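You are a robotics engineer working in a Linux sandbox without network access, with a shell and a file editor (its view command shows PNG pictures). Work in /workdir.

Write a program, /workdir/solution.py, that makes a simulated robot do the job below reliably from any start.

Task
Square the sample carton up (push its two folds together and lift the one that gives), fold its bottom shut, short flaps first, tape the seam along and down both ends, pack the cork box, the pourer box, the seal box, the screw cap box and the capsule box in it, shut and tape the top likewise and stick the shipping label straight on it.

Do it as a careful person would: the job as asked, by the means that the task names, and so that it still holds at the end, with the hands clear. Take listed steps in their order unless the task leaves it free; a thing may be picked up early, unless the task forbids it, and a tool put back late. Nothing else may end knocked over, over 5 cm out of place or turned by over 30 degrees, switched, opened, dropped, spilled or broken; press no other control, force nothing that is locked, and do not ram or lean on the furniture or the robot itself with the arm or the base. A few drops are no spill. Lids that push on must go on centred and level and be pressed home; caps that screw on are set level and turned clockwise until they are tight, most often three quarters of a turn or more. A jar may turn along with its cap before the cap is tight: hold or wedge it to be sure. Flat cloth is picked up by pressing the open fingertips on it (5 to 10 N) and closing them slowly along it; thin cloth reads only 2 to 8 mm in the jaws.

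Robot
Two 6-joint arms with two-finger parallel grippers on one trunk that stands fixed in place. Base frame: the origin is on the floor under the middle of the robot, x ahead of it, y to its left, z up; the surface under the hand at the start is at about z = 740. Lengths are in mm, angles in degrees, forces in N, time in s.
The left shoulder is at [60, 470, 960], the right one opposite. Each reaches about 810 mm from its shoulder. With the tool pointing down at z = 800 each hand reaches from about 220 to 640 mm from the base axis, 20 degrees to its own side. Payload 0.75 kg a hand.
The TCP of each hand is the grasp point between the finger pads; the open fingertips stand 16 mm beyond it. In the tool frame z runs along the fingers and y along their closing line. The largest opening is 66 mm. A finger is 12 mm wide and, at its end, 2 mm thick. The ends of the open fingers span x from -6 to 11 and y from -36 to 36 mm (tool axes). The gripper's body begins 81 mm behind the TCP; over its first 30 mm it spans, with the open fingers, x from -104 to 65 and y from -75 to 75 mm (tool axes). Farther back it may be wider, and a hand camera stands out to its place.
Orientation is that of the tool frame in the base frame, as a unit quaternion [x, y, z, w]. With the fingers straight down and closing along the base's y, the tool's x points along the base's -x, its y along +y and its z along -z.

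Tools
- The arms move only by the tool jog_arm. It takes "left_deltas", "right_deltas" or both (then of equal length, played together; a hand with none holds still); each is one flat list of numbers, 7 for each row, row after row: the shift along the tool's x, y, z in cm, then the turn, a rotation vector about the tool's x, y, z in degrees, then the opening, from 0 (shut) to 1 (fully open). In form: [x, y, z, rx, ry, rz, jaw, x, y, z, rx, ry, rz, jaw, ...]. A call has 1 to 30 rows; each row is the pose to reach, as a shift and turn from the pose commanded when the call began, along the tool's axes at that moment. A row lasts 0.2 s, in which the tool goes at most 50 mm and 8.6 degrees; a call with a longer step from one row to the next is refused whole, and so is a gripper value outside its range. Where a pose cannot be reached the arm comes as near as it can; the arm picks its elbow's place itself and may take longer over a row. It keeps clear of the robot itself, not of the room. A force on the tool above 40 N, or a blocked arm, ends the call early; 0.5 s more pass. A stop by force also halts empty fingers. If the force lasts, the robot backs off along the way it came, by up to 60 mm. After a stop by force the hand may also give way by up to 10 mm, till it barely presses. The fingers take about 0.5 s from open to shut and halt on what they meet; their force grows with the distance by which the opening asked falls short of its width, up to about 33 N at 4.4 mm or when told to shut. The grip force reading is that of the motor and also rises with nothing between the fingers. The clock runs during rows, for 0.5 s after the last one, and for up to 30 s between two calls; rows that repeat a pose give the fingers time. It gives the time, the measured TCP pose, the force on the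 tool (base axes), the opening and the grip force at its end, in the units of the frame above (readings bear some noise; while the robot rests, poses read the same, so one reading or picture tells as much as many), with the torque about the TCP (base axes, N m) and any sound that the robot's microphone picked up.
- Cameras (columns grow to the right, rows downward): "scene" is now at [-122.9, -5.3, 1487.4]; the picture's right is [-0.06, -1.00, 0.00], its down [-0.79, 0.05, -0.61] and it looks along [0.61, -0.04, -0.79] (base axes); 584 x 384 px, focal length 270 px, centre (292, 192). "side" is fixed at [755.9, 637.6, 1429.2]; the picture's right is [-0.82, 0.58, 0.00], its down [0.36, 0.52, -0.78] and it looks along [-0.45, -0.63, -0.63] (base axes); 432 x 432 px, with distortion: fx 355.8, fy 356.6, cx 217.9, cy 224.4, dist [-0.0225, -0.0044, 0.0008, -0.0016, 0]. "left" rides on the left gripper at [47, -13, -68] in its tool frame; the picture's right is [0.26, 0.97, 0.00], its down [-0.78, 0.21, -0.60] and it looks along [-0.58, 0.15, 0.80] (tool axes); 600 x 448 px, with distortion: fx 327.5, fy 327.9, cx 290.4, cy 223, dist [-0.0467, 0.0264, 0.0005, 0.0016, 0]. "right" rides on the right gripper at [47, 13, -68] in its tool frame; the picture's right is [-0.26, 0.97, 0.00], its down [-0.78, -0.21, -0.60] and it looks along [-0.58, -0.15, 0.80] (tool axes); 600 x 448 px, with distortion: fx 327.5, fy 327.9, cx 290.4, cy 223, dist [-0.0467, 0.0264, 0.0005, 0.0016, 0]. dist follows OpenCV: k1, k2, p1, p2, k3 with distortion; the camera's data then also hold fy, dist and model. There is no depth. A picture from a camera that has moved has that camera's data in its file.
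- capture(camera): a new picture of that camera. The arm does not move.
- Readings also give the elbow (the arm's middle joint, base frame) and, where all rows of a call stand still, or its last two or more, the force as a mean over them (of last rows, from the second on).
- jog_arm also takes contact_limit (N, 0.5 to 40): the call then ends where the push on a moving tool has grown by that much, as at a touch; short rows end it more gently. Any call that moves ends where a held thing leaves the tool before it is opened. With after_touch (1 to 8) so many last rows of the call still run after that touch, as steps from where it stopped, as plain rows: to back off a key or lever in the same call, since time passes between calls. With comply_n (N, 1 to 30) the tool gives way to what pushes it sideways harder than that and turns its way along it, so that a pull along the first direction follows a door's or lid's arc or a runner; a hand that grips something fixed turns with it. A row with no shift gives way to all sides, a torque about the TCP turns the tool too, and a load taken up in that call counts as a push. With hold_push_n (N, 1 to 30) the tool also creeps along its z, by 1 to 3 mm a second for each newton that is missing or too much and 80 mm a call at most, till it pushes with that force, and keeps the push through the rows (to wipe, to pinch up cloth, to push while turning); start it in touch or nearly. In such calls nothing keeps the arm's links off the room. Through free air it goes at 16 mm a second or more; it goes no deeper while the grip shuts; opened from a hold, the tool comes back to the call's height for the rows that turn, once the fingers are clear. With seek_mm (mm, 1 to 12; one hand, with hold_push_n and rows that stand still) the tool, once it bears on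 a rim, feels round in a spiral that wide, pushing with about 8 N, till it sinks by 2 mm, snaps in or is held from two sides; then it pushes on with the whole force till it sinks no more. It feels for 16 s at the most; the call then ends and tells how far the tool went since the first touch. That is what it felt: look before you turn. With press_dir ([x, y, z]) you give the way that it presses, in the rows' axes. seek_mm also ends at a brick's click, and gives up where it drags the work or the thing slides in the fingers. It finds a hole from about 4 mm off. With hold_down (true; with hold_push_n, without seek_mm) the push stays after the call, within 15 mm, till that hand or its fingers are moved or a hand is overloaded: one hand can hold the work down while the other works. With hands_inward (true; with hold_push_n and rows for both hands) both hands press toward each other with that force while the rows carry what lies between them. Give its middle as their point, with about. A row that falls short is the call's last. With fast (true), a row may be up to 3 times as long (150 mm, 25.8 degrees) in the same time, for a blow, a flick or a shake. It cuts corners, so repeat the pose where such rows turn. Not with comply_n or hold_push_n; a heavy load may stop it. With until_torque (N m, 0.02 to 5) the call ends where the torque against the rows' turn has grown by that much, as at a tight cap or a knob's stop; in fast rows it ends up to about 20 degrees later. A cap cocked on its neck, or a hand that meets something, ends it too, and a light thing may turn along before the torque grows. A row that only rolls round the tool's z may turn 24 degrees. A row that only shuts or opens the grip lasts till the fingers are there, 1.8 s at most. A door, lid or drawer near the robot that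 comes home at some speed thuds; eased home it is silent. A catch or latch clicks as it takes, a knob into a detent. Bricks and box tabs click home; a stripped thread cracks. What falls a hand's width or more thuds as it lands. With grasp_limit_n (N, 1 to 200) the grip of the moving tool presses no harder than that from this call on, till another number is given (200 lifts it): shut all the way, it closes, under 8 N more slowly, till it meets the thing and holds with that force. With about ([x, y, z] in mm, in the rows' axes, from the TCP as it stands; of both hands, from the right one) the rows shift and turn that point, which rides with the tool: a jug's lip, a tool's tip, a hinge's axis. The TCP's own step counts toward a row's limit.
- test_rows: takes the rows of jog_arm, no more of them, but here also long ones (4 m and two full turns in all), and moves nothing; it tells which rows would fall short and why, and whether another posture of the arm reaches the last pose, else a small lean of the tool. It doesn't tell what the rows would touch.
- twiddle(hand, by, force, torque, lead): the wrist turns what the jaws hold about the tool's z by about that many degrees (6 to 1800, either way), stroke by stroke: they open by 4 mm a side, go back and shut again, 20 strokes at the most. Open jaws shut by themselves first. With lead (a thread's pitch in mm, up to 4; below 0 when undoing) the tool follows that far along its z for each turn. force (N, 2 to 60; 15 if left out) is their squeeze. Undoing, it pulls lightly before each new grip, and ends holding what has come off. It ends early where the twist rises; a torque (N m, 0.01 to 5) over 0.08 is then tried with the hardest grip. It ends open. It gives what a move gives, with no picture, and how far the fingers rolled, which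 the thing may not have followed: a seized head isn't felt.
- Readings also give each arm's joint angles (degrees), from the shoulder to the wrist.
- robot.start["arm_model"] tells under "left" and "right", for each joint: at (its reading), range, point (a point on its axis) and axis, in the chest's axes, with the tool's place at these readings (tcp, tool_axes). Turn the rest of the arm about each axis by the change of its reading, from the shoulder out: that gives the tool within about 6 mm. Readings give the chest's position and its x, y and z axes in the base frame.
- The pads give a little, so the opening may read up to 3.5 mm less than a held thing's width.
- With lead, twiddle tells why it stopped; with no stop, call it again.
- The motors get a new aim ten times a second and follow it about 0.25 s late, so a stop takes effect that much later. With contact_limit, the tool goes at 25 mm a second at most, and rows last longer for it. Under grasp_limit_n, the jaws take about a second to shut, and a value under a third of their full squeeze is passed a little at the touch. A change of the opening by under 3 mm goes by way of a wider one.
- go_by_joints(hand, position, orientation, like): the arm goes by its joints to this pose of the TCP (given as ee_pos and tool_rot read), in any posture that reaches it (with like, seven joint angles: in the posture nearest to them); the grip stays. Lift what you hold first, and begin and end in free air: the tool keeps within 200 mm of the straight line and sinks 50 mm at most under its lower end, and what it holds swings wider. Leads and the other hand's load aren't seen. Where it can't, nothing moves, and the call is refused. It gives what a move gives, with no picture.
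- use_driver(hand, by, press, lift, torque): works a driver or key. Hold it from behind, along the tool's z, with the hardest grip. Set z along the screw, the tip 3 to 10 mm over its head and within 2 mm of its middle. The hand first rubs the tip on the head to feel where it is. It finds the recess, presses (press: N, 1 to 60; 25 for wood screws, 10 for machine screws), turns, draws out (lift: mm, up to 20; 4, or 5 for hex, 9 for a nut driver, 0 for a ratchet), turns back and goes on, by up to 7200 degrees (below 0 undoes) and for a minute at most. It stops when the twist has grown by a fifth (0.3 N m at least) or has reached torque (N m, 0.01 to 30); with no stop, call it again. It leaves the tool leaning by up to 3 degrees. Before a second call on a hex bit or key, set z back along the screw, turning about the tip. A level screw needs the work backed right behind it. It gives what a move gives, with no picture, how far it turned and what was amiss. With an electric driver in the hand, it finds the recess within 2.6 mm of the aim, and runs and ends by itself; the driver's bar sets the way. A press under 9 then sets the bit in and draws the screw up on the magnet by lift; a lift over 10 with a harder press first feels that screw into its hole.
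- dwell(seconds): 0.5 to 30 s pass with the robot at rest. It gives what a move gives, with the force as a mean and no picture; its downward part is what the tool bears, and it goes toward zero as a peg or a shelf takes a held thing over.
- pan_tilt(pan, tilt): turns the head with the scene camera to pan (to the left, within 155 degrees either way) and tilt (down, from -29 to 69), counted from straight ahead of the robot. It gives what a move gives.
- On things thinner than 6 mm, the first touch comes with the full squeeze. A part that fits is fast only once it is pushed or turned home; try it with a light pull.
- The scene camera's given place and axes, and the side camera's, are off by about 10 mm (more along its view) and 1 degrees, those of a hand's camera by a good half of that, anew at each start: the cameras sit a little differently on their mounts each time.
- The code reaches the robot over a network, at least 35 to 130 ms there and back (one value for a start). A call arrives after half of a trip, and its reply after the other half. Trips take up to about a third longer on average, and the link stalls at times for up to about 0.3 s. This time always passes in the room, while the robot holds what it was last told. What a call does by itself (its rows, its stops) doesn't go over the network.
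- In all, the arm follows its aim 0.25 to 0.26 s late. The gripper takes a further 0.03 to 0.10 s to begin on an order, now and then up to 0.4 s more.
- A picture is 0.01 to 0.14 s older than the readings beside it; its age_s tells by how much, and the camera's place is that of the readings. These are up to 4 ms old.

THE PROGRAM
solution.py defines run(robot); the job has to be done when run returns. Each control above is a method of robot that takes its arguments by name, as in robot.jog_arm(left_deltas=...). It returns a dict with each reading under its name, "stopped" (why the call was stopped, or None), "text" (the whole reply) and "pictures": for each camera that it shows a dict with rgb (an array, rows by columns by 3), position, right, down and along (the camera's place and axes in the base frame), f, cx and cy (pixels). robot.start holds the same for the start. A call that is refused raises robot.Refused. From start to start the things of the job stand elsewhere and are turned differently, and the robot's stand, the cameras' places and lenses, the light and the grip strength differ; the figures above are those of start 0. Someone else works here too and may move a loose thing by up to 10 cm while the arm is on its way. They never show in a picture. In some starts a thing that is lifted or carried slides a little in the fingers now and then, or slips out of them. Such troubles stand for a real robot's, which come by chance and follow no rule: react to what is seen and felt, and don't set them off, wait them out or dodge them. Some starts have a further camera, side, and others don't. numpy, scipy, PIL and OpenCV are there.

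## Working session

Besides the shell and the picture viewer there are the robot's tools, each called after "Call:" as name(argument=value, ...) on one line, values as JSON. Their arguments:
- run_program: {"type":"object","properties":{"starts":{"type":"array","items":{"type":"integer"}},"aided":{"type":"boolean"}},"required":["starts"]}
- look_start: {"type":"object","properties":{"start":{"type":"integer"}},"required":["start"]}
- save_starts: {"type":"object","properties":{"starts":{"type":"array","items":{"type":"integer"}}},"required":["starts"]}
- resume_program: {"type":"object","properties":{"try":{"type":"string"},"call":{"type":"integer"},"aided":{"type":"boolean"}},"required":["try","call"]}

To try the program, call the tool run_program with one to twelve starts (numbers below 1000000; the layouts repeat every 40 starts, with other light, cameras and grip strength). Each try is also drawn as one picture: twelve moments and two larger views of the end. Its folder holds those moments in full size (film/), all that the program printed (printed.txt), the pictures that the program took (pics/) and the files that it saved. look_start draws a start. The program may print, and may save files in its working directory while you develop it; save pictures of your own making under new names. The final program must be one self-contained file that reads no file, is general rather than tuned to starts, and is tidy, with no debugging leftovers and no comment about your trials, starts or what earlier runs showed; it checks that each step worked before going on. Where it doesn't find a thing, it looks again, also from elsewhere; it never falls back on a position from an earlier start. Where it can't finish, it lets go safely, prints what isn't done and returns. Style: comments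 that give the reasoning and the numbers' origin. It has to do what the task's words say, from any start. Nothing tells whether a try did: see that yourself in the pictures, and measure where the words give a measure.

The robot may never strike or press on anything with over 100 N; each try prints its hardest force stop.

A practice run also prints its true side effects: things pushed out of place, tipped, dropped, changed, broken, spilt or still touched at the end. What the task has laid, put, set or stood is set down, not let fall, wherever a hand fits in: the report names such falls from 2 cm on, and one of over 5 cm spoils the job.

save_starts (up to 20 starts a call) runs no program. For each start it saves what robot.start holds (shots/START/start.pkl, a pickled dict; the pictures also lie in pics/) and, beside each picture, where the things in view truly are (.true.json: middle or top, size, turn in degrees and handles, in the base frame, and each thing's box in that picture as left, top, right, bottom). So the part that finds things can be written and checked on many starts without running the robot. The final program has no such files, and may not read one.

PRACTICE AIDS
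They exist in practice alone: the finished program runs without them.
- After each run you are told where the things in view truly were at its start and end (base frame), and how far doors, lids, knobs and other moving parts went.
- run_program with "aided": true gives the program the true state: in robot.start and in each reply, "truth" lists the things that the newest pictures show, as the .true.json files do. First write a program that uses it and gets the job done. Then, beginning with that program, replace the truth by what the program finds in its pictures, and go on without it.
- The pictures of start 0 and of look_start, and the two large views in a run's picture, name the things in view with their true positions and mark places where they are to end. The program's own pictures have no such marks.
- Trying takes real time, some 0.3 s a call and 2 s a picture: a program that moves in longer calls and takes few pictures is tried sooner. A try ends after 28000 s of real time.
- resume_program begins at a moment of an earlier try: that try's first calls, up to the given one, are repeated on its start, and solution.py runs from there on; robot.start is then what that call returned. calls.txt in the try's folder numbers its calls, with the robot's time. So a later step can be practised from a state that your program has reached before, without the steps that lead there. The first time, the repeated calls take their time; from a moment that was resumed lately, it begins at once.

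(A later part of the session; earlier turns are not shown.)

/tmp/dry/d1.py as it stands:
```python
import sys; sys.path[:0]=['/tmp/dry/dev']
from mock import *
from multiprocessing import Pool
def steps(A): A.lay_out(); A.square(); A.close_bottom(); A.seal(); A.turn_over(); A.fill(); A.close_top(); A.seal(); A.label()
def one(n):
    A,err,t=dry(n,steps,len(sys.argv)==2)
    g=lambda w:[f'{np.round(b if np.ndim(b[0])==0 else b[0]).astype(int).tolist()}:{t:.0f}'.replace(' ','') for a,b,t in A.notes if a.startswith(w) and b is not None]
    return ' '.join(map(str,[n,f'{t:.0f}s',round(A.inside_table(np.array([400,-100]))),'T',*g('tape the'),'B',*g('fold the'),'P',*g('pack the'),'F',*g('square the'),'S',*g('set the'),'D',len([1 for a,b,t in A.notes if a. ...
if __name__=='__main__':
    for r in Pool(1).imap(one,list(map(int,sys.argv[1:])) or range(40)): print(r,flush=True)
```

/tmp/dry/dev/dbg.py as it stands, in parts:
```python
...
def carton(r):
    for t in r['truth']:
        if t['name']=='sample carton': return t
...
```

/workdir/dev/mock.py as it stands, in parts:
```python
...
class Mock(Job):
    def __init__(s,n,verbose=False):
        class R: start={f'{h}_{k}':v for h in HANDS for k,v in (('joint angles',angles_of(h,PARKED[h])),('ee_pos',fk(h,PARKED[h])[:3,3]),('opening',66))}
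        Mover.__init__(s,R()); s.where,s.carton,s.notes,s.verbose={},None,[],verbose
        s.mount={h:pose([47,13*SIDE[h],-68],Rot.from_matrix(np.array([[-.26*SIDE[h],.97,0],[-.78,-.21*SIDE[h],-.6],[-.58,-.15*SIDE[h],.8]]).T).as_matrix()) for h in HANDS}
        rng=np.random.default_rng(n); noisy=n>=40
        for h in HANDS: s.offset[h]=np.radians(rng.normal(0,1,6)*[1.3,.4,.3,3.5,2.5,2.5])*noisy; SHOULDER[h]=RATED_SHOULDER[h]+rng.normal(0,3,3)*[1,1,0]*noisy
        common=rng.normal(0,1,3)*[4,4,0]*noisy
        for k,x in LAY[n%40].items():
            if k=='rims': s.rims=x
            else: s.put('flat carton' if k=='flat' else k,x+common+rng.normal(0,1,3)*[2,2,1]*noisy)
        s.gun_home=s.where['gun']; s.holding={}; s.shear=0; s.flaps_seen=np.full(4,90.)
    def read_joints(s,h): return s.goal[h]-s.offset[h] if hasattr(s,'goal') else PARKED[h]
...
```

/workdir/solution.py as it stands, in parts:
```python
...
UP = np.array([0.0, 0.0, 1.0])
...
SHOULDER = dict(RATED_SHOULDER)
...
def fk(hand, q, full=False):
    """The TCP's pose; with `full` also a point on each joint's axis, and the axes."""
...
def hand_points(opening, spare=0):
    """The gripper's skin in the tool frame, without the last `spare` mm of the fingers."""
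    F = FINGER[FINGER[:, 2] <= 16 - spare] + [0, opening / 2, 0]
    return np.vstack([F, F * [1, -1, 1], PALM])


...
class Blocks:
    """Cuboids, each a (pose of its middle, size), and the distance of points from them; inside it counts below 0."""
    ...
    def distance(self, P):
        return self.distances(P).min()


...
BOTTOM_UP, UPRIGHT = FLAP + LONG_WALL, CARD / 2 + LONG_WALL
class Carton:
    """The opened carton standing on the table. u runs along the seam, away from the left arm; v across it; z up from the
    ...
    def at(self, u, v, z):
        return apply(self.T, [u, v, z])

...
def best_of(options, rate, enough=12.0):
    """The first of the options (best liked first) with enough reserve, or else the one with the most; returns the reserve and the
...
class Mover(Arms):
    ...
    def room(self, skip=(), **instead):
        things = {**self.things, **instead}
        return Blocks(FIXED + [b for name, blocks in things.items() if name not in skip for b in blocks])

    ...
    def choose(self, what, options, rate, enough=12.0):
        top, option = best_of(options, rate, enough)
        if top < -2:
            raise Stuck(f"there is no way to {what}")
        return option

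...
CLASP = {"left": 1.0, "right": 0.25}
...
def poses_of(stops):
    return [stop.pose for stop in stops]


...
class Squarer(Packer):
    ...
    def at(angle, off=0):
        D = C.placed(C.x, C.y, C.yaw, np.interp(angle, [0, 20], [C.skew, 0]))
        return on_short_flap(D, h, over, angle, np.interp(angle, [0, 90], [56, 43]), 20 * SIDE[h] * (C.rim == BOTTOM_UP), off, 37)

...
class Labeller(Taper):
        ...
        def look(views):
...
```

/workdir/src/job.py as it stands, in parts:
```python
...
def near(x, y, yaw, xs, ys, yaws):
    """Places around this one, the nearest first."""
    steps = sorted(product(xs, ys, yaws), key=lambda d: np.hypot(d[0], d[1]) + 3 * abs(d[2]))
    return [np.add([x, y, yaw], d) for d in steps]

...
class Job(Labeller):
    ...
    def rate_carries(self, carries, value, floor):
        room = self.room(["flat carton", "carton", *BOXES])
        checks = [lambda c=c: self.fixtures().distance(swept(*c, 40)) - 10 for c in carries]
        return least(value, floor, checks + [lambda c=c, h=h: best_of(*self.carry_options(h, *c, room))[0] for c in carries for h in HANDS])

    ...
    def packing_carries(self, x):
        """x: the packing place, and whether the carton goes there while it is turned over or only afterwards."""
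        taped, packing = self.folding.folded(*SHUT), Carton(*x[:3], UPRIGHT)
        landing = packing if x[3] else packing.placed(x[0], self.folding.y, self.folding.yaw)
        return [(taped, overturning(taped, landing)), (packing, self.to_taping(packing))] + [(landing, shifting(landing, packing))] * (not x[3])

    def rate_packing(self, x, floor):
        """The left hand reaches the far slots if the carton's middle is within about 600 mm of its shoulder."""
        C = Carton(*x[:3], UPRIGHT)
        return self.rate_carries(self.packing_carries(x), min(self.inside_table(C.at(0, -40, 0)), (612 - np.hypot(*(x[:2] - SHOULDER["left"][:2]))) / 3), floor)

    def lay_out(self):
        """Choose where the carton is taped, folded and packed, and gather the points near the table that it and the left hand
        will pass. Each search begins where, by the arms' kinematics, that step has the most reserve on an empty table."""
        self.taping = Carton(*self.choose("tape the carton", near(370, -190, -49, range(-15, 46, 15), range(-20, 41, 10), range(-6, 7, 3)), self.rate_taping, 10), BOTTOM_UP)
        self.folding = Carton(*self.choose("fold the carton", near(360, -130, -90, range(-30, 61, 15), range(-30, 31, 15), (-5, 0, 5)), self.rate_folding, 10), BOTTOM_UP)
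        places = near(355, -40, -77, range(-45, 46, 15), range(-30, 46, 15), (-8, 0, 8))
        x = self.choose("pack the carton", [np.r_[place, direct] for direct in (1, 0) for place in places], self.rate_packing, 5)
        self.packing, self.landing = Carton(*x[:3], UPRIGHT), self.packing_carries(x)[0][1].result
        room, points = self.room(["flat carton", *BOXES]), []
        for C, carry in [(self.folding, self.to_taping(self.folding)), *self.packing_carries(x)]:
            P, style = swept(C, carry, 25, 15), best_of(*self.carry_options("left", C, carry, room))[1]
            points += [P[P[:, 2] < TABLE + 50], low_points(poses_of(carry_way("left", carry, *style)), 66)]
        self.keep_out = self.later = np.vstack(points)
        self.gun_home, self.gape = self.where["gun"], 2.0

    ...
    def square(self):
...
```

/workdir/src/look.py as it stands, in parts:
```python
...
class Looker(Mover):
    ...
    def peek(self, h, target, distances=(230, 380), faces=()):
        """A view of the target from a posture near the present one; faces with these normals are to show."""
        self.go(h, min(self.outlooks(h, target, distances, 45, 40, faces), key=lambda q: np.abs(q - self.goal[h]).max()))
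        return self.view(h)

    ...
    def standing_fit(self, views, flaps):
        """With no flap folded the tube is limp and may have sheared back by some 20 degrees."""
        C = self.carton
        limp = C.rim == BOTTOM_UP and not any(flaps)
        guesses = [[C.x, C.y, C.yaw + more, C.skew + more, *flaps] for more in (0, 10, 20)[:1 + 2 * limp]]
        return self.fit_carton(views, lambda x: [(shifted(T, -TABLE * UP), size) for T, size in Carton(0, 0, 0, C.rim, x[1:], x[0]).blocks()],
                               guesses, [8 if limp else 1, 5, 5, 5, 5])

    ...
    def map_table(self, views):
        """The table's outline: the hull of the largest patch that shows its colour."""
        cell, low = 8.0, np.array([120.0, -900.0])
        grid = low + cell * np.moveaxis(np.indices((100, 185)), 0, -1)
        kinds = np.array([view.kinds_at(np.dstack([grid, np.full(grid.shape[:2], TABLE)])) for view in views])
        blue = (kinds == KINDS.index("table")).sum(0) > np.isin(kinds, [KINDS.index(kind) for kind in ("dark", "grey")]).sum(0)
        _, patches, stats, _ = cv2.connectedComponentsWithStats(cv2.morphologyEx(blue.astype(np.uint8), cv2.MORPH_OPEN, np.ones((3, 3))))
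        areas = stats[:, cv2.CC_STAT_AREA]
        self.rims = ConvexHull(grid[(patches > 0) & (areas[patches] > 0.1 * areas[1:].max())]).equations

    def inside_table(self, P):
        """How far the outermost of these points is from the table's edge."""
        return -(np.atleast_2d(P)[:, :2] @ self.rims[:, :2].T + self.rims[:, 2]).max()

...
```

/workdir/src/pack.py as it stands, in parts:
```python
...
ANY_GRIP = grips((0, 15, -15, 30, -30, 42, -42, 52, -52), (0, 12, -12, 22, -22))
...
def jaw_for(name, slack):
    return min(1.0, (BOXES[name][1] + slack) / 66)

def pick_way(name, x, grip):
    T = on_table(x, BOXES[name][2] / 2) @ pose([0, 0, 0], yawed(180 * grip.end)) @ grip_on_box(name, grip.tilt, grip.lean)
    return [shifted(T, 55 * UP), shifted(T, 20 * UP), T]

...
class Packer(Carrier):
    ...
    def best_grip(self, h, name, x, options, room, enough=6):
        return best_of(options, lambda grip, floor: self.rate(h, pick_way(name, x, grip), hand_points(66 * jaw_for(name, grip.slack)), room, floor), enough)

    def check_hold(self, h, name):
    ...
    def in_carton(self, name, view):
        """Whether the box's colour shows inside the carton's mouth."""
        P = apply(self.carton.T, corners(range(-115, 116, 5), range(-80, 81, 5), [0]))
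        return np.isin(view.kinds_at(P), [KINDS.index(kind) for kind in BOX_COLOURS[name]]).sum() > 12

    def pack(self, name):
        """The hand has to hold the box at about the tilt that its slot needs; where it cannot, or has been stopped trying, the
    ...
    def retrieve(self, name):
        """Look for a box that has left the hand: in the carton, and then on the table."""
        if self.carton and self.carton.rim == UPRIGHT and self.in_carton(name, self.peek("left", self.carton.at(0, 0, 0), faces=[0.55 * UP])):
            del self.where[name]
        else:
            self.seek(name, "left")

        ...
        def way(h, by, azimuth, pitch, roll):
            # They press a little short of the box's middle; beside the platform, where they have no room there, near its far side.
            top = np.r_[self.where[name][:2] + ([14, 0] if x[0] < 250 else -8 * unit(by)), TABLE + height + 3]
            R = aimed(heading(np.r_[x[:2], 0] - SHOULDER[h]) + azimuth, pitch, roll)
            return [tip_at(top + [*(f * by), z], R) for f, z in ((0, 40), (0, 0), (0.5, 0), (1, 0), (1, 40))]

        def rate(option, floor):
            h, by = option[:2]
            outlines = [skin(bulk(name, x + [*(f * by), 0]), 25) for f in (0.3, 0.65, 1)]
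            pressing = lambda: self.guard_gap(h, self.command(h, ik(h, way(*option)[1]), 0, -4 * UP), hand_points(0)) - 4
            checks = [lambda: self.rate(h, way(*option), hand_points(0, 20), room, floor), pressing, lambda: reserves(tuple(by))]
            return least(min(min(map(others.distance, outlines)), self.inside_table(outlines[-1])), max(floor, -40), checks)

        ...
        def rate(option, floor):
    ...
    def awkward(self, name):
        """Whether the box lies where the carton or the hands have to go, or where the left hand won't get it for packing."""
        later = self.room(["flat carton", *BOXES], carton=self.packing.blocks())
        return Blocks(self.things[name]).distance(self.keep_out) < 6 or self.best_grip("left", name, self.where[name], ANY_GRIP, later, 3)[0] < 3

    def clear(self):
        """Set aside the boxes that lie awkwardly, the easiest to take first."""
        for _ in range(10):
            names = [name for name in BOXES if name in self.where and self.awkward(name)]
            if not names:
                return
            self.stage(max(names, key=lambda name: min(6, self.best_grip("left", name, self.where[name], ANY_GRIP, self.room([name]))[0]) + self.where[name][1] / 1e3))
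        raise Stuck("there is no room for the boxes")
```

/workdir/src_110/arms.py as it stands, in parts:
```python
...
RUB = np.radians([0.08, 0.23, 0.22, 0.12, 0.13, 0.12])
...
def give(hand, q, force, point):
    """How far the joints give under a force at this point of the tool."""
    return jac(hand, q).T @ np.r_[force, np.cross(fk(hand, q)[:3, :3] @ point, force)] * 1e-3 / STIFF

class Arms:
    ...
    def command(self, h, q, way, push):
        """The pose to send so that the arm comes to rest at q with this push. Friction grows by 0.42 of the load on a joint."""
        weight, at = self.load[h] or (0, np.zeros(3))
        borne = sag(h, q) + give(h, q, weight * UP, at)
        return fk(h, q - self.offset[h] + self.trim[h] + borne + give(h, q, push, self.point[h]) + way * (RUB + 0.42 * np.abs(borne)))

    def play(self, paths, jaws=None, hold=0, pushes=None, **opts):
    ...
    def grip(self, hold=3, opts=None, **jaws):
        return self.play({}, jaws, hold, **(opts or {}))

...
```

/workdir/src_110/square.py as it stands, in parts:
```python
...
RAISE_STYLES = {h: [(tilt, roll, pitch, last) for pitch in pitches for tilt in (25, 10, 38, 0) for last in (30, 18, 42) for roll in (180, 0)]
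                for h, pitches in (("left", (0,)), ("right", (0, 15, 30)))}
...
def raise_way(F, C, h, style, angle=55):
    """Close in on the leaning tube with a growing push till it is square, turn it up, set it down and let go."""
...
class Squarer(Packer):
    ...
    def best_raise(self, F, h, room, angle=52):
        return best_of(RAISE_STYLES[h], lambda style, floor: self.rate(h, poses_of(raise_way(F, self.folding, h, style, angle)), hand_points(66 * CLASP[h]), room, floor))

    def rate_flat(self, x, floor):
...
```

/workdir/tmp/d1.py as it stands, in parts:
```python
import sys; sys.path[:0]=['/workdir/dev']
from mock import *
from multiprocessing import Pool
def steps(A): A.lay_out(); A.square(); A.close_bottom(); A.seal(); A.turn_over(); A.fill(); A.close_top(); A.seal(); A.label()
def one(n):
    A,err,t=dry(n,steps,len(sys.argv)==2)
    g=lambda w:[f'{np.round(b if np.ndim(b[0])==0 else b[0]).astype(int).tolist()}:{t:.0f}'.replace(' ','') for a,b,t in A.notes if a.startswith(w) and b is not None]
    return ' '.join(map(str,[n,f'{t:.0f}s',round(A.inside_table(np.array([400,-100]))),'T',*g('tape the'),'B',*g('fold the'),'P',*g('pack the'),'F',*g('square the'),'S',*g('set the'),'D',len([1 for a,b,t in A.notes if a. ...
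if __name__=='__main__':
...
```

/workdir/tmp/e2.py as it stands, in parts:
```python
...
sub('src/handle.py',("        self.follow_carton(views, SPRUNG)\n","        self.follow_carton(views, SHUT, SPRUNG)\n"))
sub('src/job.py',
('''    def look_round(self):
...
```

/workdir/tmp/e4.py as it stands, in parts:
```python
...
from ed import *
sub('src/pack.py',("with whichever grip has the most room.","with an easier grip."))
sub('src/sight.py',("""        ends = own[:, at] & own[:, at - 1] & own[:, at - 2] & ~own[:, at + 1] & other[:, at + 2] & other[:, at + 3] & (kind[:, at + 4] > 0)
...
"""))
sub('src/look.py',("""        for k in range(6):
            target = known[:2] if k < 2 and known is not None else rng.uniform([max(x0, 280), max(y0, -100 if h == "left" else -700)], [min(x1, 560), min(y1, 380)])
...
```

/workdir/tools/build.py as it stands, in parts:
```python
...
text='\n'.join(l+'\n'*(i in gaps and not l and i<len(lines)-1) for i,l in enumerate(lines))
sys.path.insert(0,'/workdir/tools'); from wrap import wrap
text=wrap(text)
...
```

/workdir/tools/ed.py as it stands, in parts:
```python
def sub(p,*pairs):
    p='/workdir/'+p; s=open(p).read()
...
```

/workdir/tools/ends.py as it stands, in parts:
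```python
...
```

```bash
cd /workdir && export OMP_NUM_THREADS=1 OPENBLAS_NUM_THREADS=1 && grep -n "RAISE_STYLES\[h\], lambda" -B1 src/square.py && cat > tmp/e5.py <<'EOF'
import sys; sys.path.insert(0,'/workdir/tools')
from ed import *
sub('src/arms.py',("""        return fk(h, q - self.offset[h] + self.trim[h] + borne + give(h, q, push, self.point[h]) + way * (RUB + 0.42 * np.abs(borne)))
""","""        friction = way * (RUB + 0.42 * np.abs(borne))
        return fk(h, q - self.offset[h] + self.trim[h] + borne + give(h, q, push, self.point[h]) + friction)
"""))
sub('src/look.py',("""        _, patches, stats, _ = cv2.connectedComponentsWithStats(cv2.morphologyEx(blue.astype(np.uint8), cv2.MORPH_OPEN, np.ones((3, 3))))
""","""        solid = cv2.morphologyEx(blue.astype(np.uint8), cv2.MORPH_OPEN, np.ones((3, 3)))
        _, patches, stats, _ = cv2.connectedComponentsWithStats(solid)
"""))
sub('src/pack.py',
("""        return best_of(options, lambda grip, floor: self.rate(h, pick_way(name, x, grip), hand_points(66 * jaw_for(name, grip.slack)), room, floor), enough)
""","""        hand = lambda grip: hand_points(66 * jaw_for(name, grip.slack))
        return best_of(options, lambda grip, floor: self.rate(h, pick_way(name, x, grip), hand(grip), room, floor), enough)
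"""),
("""        if self.carton and self.carton.rim == UPRIGHT and self.in_carton(name, self.peek("left", self.carton.at(0, 0, 0), faces=[0.55 * UP])):
""","""        C = self.carton
        if C and C.rim == UPRIGHT and self.in_carton(name, self.peek("left", C.at(0, 0, 0), faces=[0.55 * UP])):
"""),
("""        return Blocks(self.things[name]).distance(self.keep_out) < 6 or self.best_grip(""","""        in_the_way = Blocks(self.things[name]).distance(self.keep_out) < 6
        return in_the_way or self.best_grip("""),
("""        for _ in range(10):
            names =""","""        reserve = lambda name: self.best_grip("left", name, self.where[name], ANY_GRIP, self.room([name]))[0]
        for _ in range(10):
            names ="""),
("""min(6, self.best_grip("left", name, self.where[name], ANY_GRIP, self.room([name]))[0]) + self""","""min(6, reserve(name)) + self"""))
sub('src/square.py',("""        return best_of(RAISE_STYLES[h], lambda style, floor: self.rate(h, poses_of(raise_way(F, self.folding, h, style, angle)), hand_points(66 * CLASP[h]), room, floor))
""","""        way = lambda style: poses_of(raise_way(F, self.folding, h, style, angle))
        return best_of(RAISE_STYLES[h], lambda style, floor: self.rate(h, way(style), hand_points(66 * CLASP[h]), room, floor))
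"""))
sub('src/job.py',("""        C = Carton(*x[:3], UPRIGHT)
        return self.rate_carries(self.packing_carries(x), min(self.inside_table(C.at(0, -40, 0)), (612 - np.hypot(*(x[:2] - SHOULDER["left"][:2]))) / 3), floor)
""","""        C, reach = Carton(*x[:3], UPRIGHT), (612 - np.hypot(*(x[:2] - SHOULDER["left"][:2]))) / 3
        return self.rate_carries(self.packing_carries(x), min(self.inside_table(C.at(0, -40, 0)), reach), floor)
"""),
("""        self.taping = Carton(*self.choose("tape the carton", near(370, -190, -49, range(-15, 46, 15), range(-20, 41, 10), range(-6, 7, 3)), self.rate_taping, 10), BOTTOM_UP)
        self.folding = Carton(*self.choose("fold the carton", near(360, -130, -90, range(-30, 61, 15), range(-30, 31, 15), (-5, 0, 5)), self.rate_folding, 10), BOTTOM_UP)
""","""        places = near(370, -190, -49, range(-15, 46, 15), range(-20, 41, 10), range(-6, 7, 3))
        self.taping = Carton(*self.choose("tape the carton", places, self.rate_taping, 10), BOTTOM_UP)
        places = near(360, -130, -90, range(-30, 61, 15), range(-30, 31, 15), (-5, 0, 5))
        self.folding = Carton(*self.choose("fold the carton", places, self.rate_folding, 10), BOTTOM_UP)
"""))
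EOF
python tmp/e5.py; python tools/build.py && python -m py_compile solution.py && timeout 300 python tmp/d1.py 2 4 && cp solution.py final_111.py && cp -r src src_111; grep -c balked solution.py
```

```text
89-    def best_raise(self, F, h, room, angle=52):
90:        return best_of(RAISE_STYLES[h], lambda style, floor: self.rate(h, poses_of(raise_way(F, self.folding, h, style, angle)), hand_points(66 * CLASP[h]), room, floor))
2766 lines
4
multiprocessing.pool.RemoteTraceback: 
"""
Traceback (most recent call last):
  File "/workdir/tmp/d1.py", line 6, in one
    A,err,t=dry(n,steps,len(sys.argv)==2)
            ~~~^^^^^^^^^^^^^^^^^^^^^^^^^^
  File "/workdir/dev/mock.py", line 43, in dry
    try: steps(A)
         ~~~~~^^^
  File "/workdir/tmp/d1.py", line 4, in steps
    def steps(A): A.lay_out(); A.square(); A.close_bottom(); A.seal(); A.turn_over(); A.fill(); A.close_top(); A.seal(); A.label()
                               ~~~~~~~~^^
  File "/workdir/src/job.py", line 150, in square
    self.persist(once, 5)
    ~~~~~~~~~~~~^^^^^^^^^
  File "/workdir/src/job.py", line 121, in persist
    return step()
  File "/workdir/src/job.py", line 144, in once
    self.make_room()
    ~~~~~~~~~~~~~~^^
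  File "/workdir/src/job.py", line 89, in make_room
    self.clear()
    ~~~~~~~~~~^^
  File "/workdir/src/pack.py", line 246, in clear
    self.stage(max(names, key=lambda name: min(6, reserve(name)) + self.where[name][1] / 1e3))
    ~~~~~~~~~~^^^^^^^^^^^^^^^^^^^^^^^^^^^^^^^^^^^^^^^^^^^^^^^^^^^^^^^^^^^^^^^^^^^^^^^^^^^^^^^^
  File "/workdir/src/pack.py", line 222, in stage
    grip = self.pick(h, name, ANY_GRIP)
  File "/workdir/src/pack.py", line 97, in pick
    self.balked.add(name)
    ^^^^^^^^^^^
AttributeError: 'Mock' object has no attribute 'balked'
"""

The above exception was the direct cause of the following exception:

Traceback (most recent call last):
  File "/workdir/tmp/d1.py", line 10, in <module>
    for r in Pool(2).imap(one,list(map(int,sys.argv[1:])) or range(40)): print(r,flush=True)
             ~~~~~~~~~~~~^^^^^^^^^^^^^^^^^^^^^^^^^^^^^^^^^^^^^^^^^^^^^^
AttributeError: 'Mock' object has no attribute 'balked'
```

```bash
cd /workdir && export OMP_NUM_THREADS=1 OPENBLAS_NUM_THREADS=1 && sed -i 's/s.holding={};/s.holding={}; s.balked=set();/' dev/mock.py && timeout 300 python tmp/d1.py 2 4 && cp solution.py final_111.py && rm -rf src_111 && cp -r src src_111; cmp solution.py final_111.py && grep -n "balked" solution.py
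```

```text
2 30s 104 T [400,-190,-49]:6 B [405,-130,-90]:13 P [355,-40,-77,1]:8 F [420,-60,-90]:12 S [360,380,30]:12 [480,380,120]:10 [600,360,330]:8 [400,400,0]:16 D 0 
4 22s 164 T [370,-190,-49]:12 B [360,-130,-90]:16 P [355,-40,-77,1]:8 F [380,-80,-80]:11 S [400,400,30]:14 D 0 
1409:        self.balked = set()  # the boxes at which a hand was stopped
1452:        self.balked.add(name)
1454:        self.balked.remove(name)
1486:            grip = name not in self.balked and self.pick("left", name, grips([tilt + off for off in (0, -6, 6, -12, 12)]))
```

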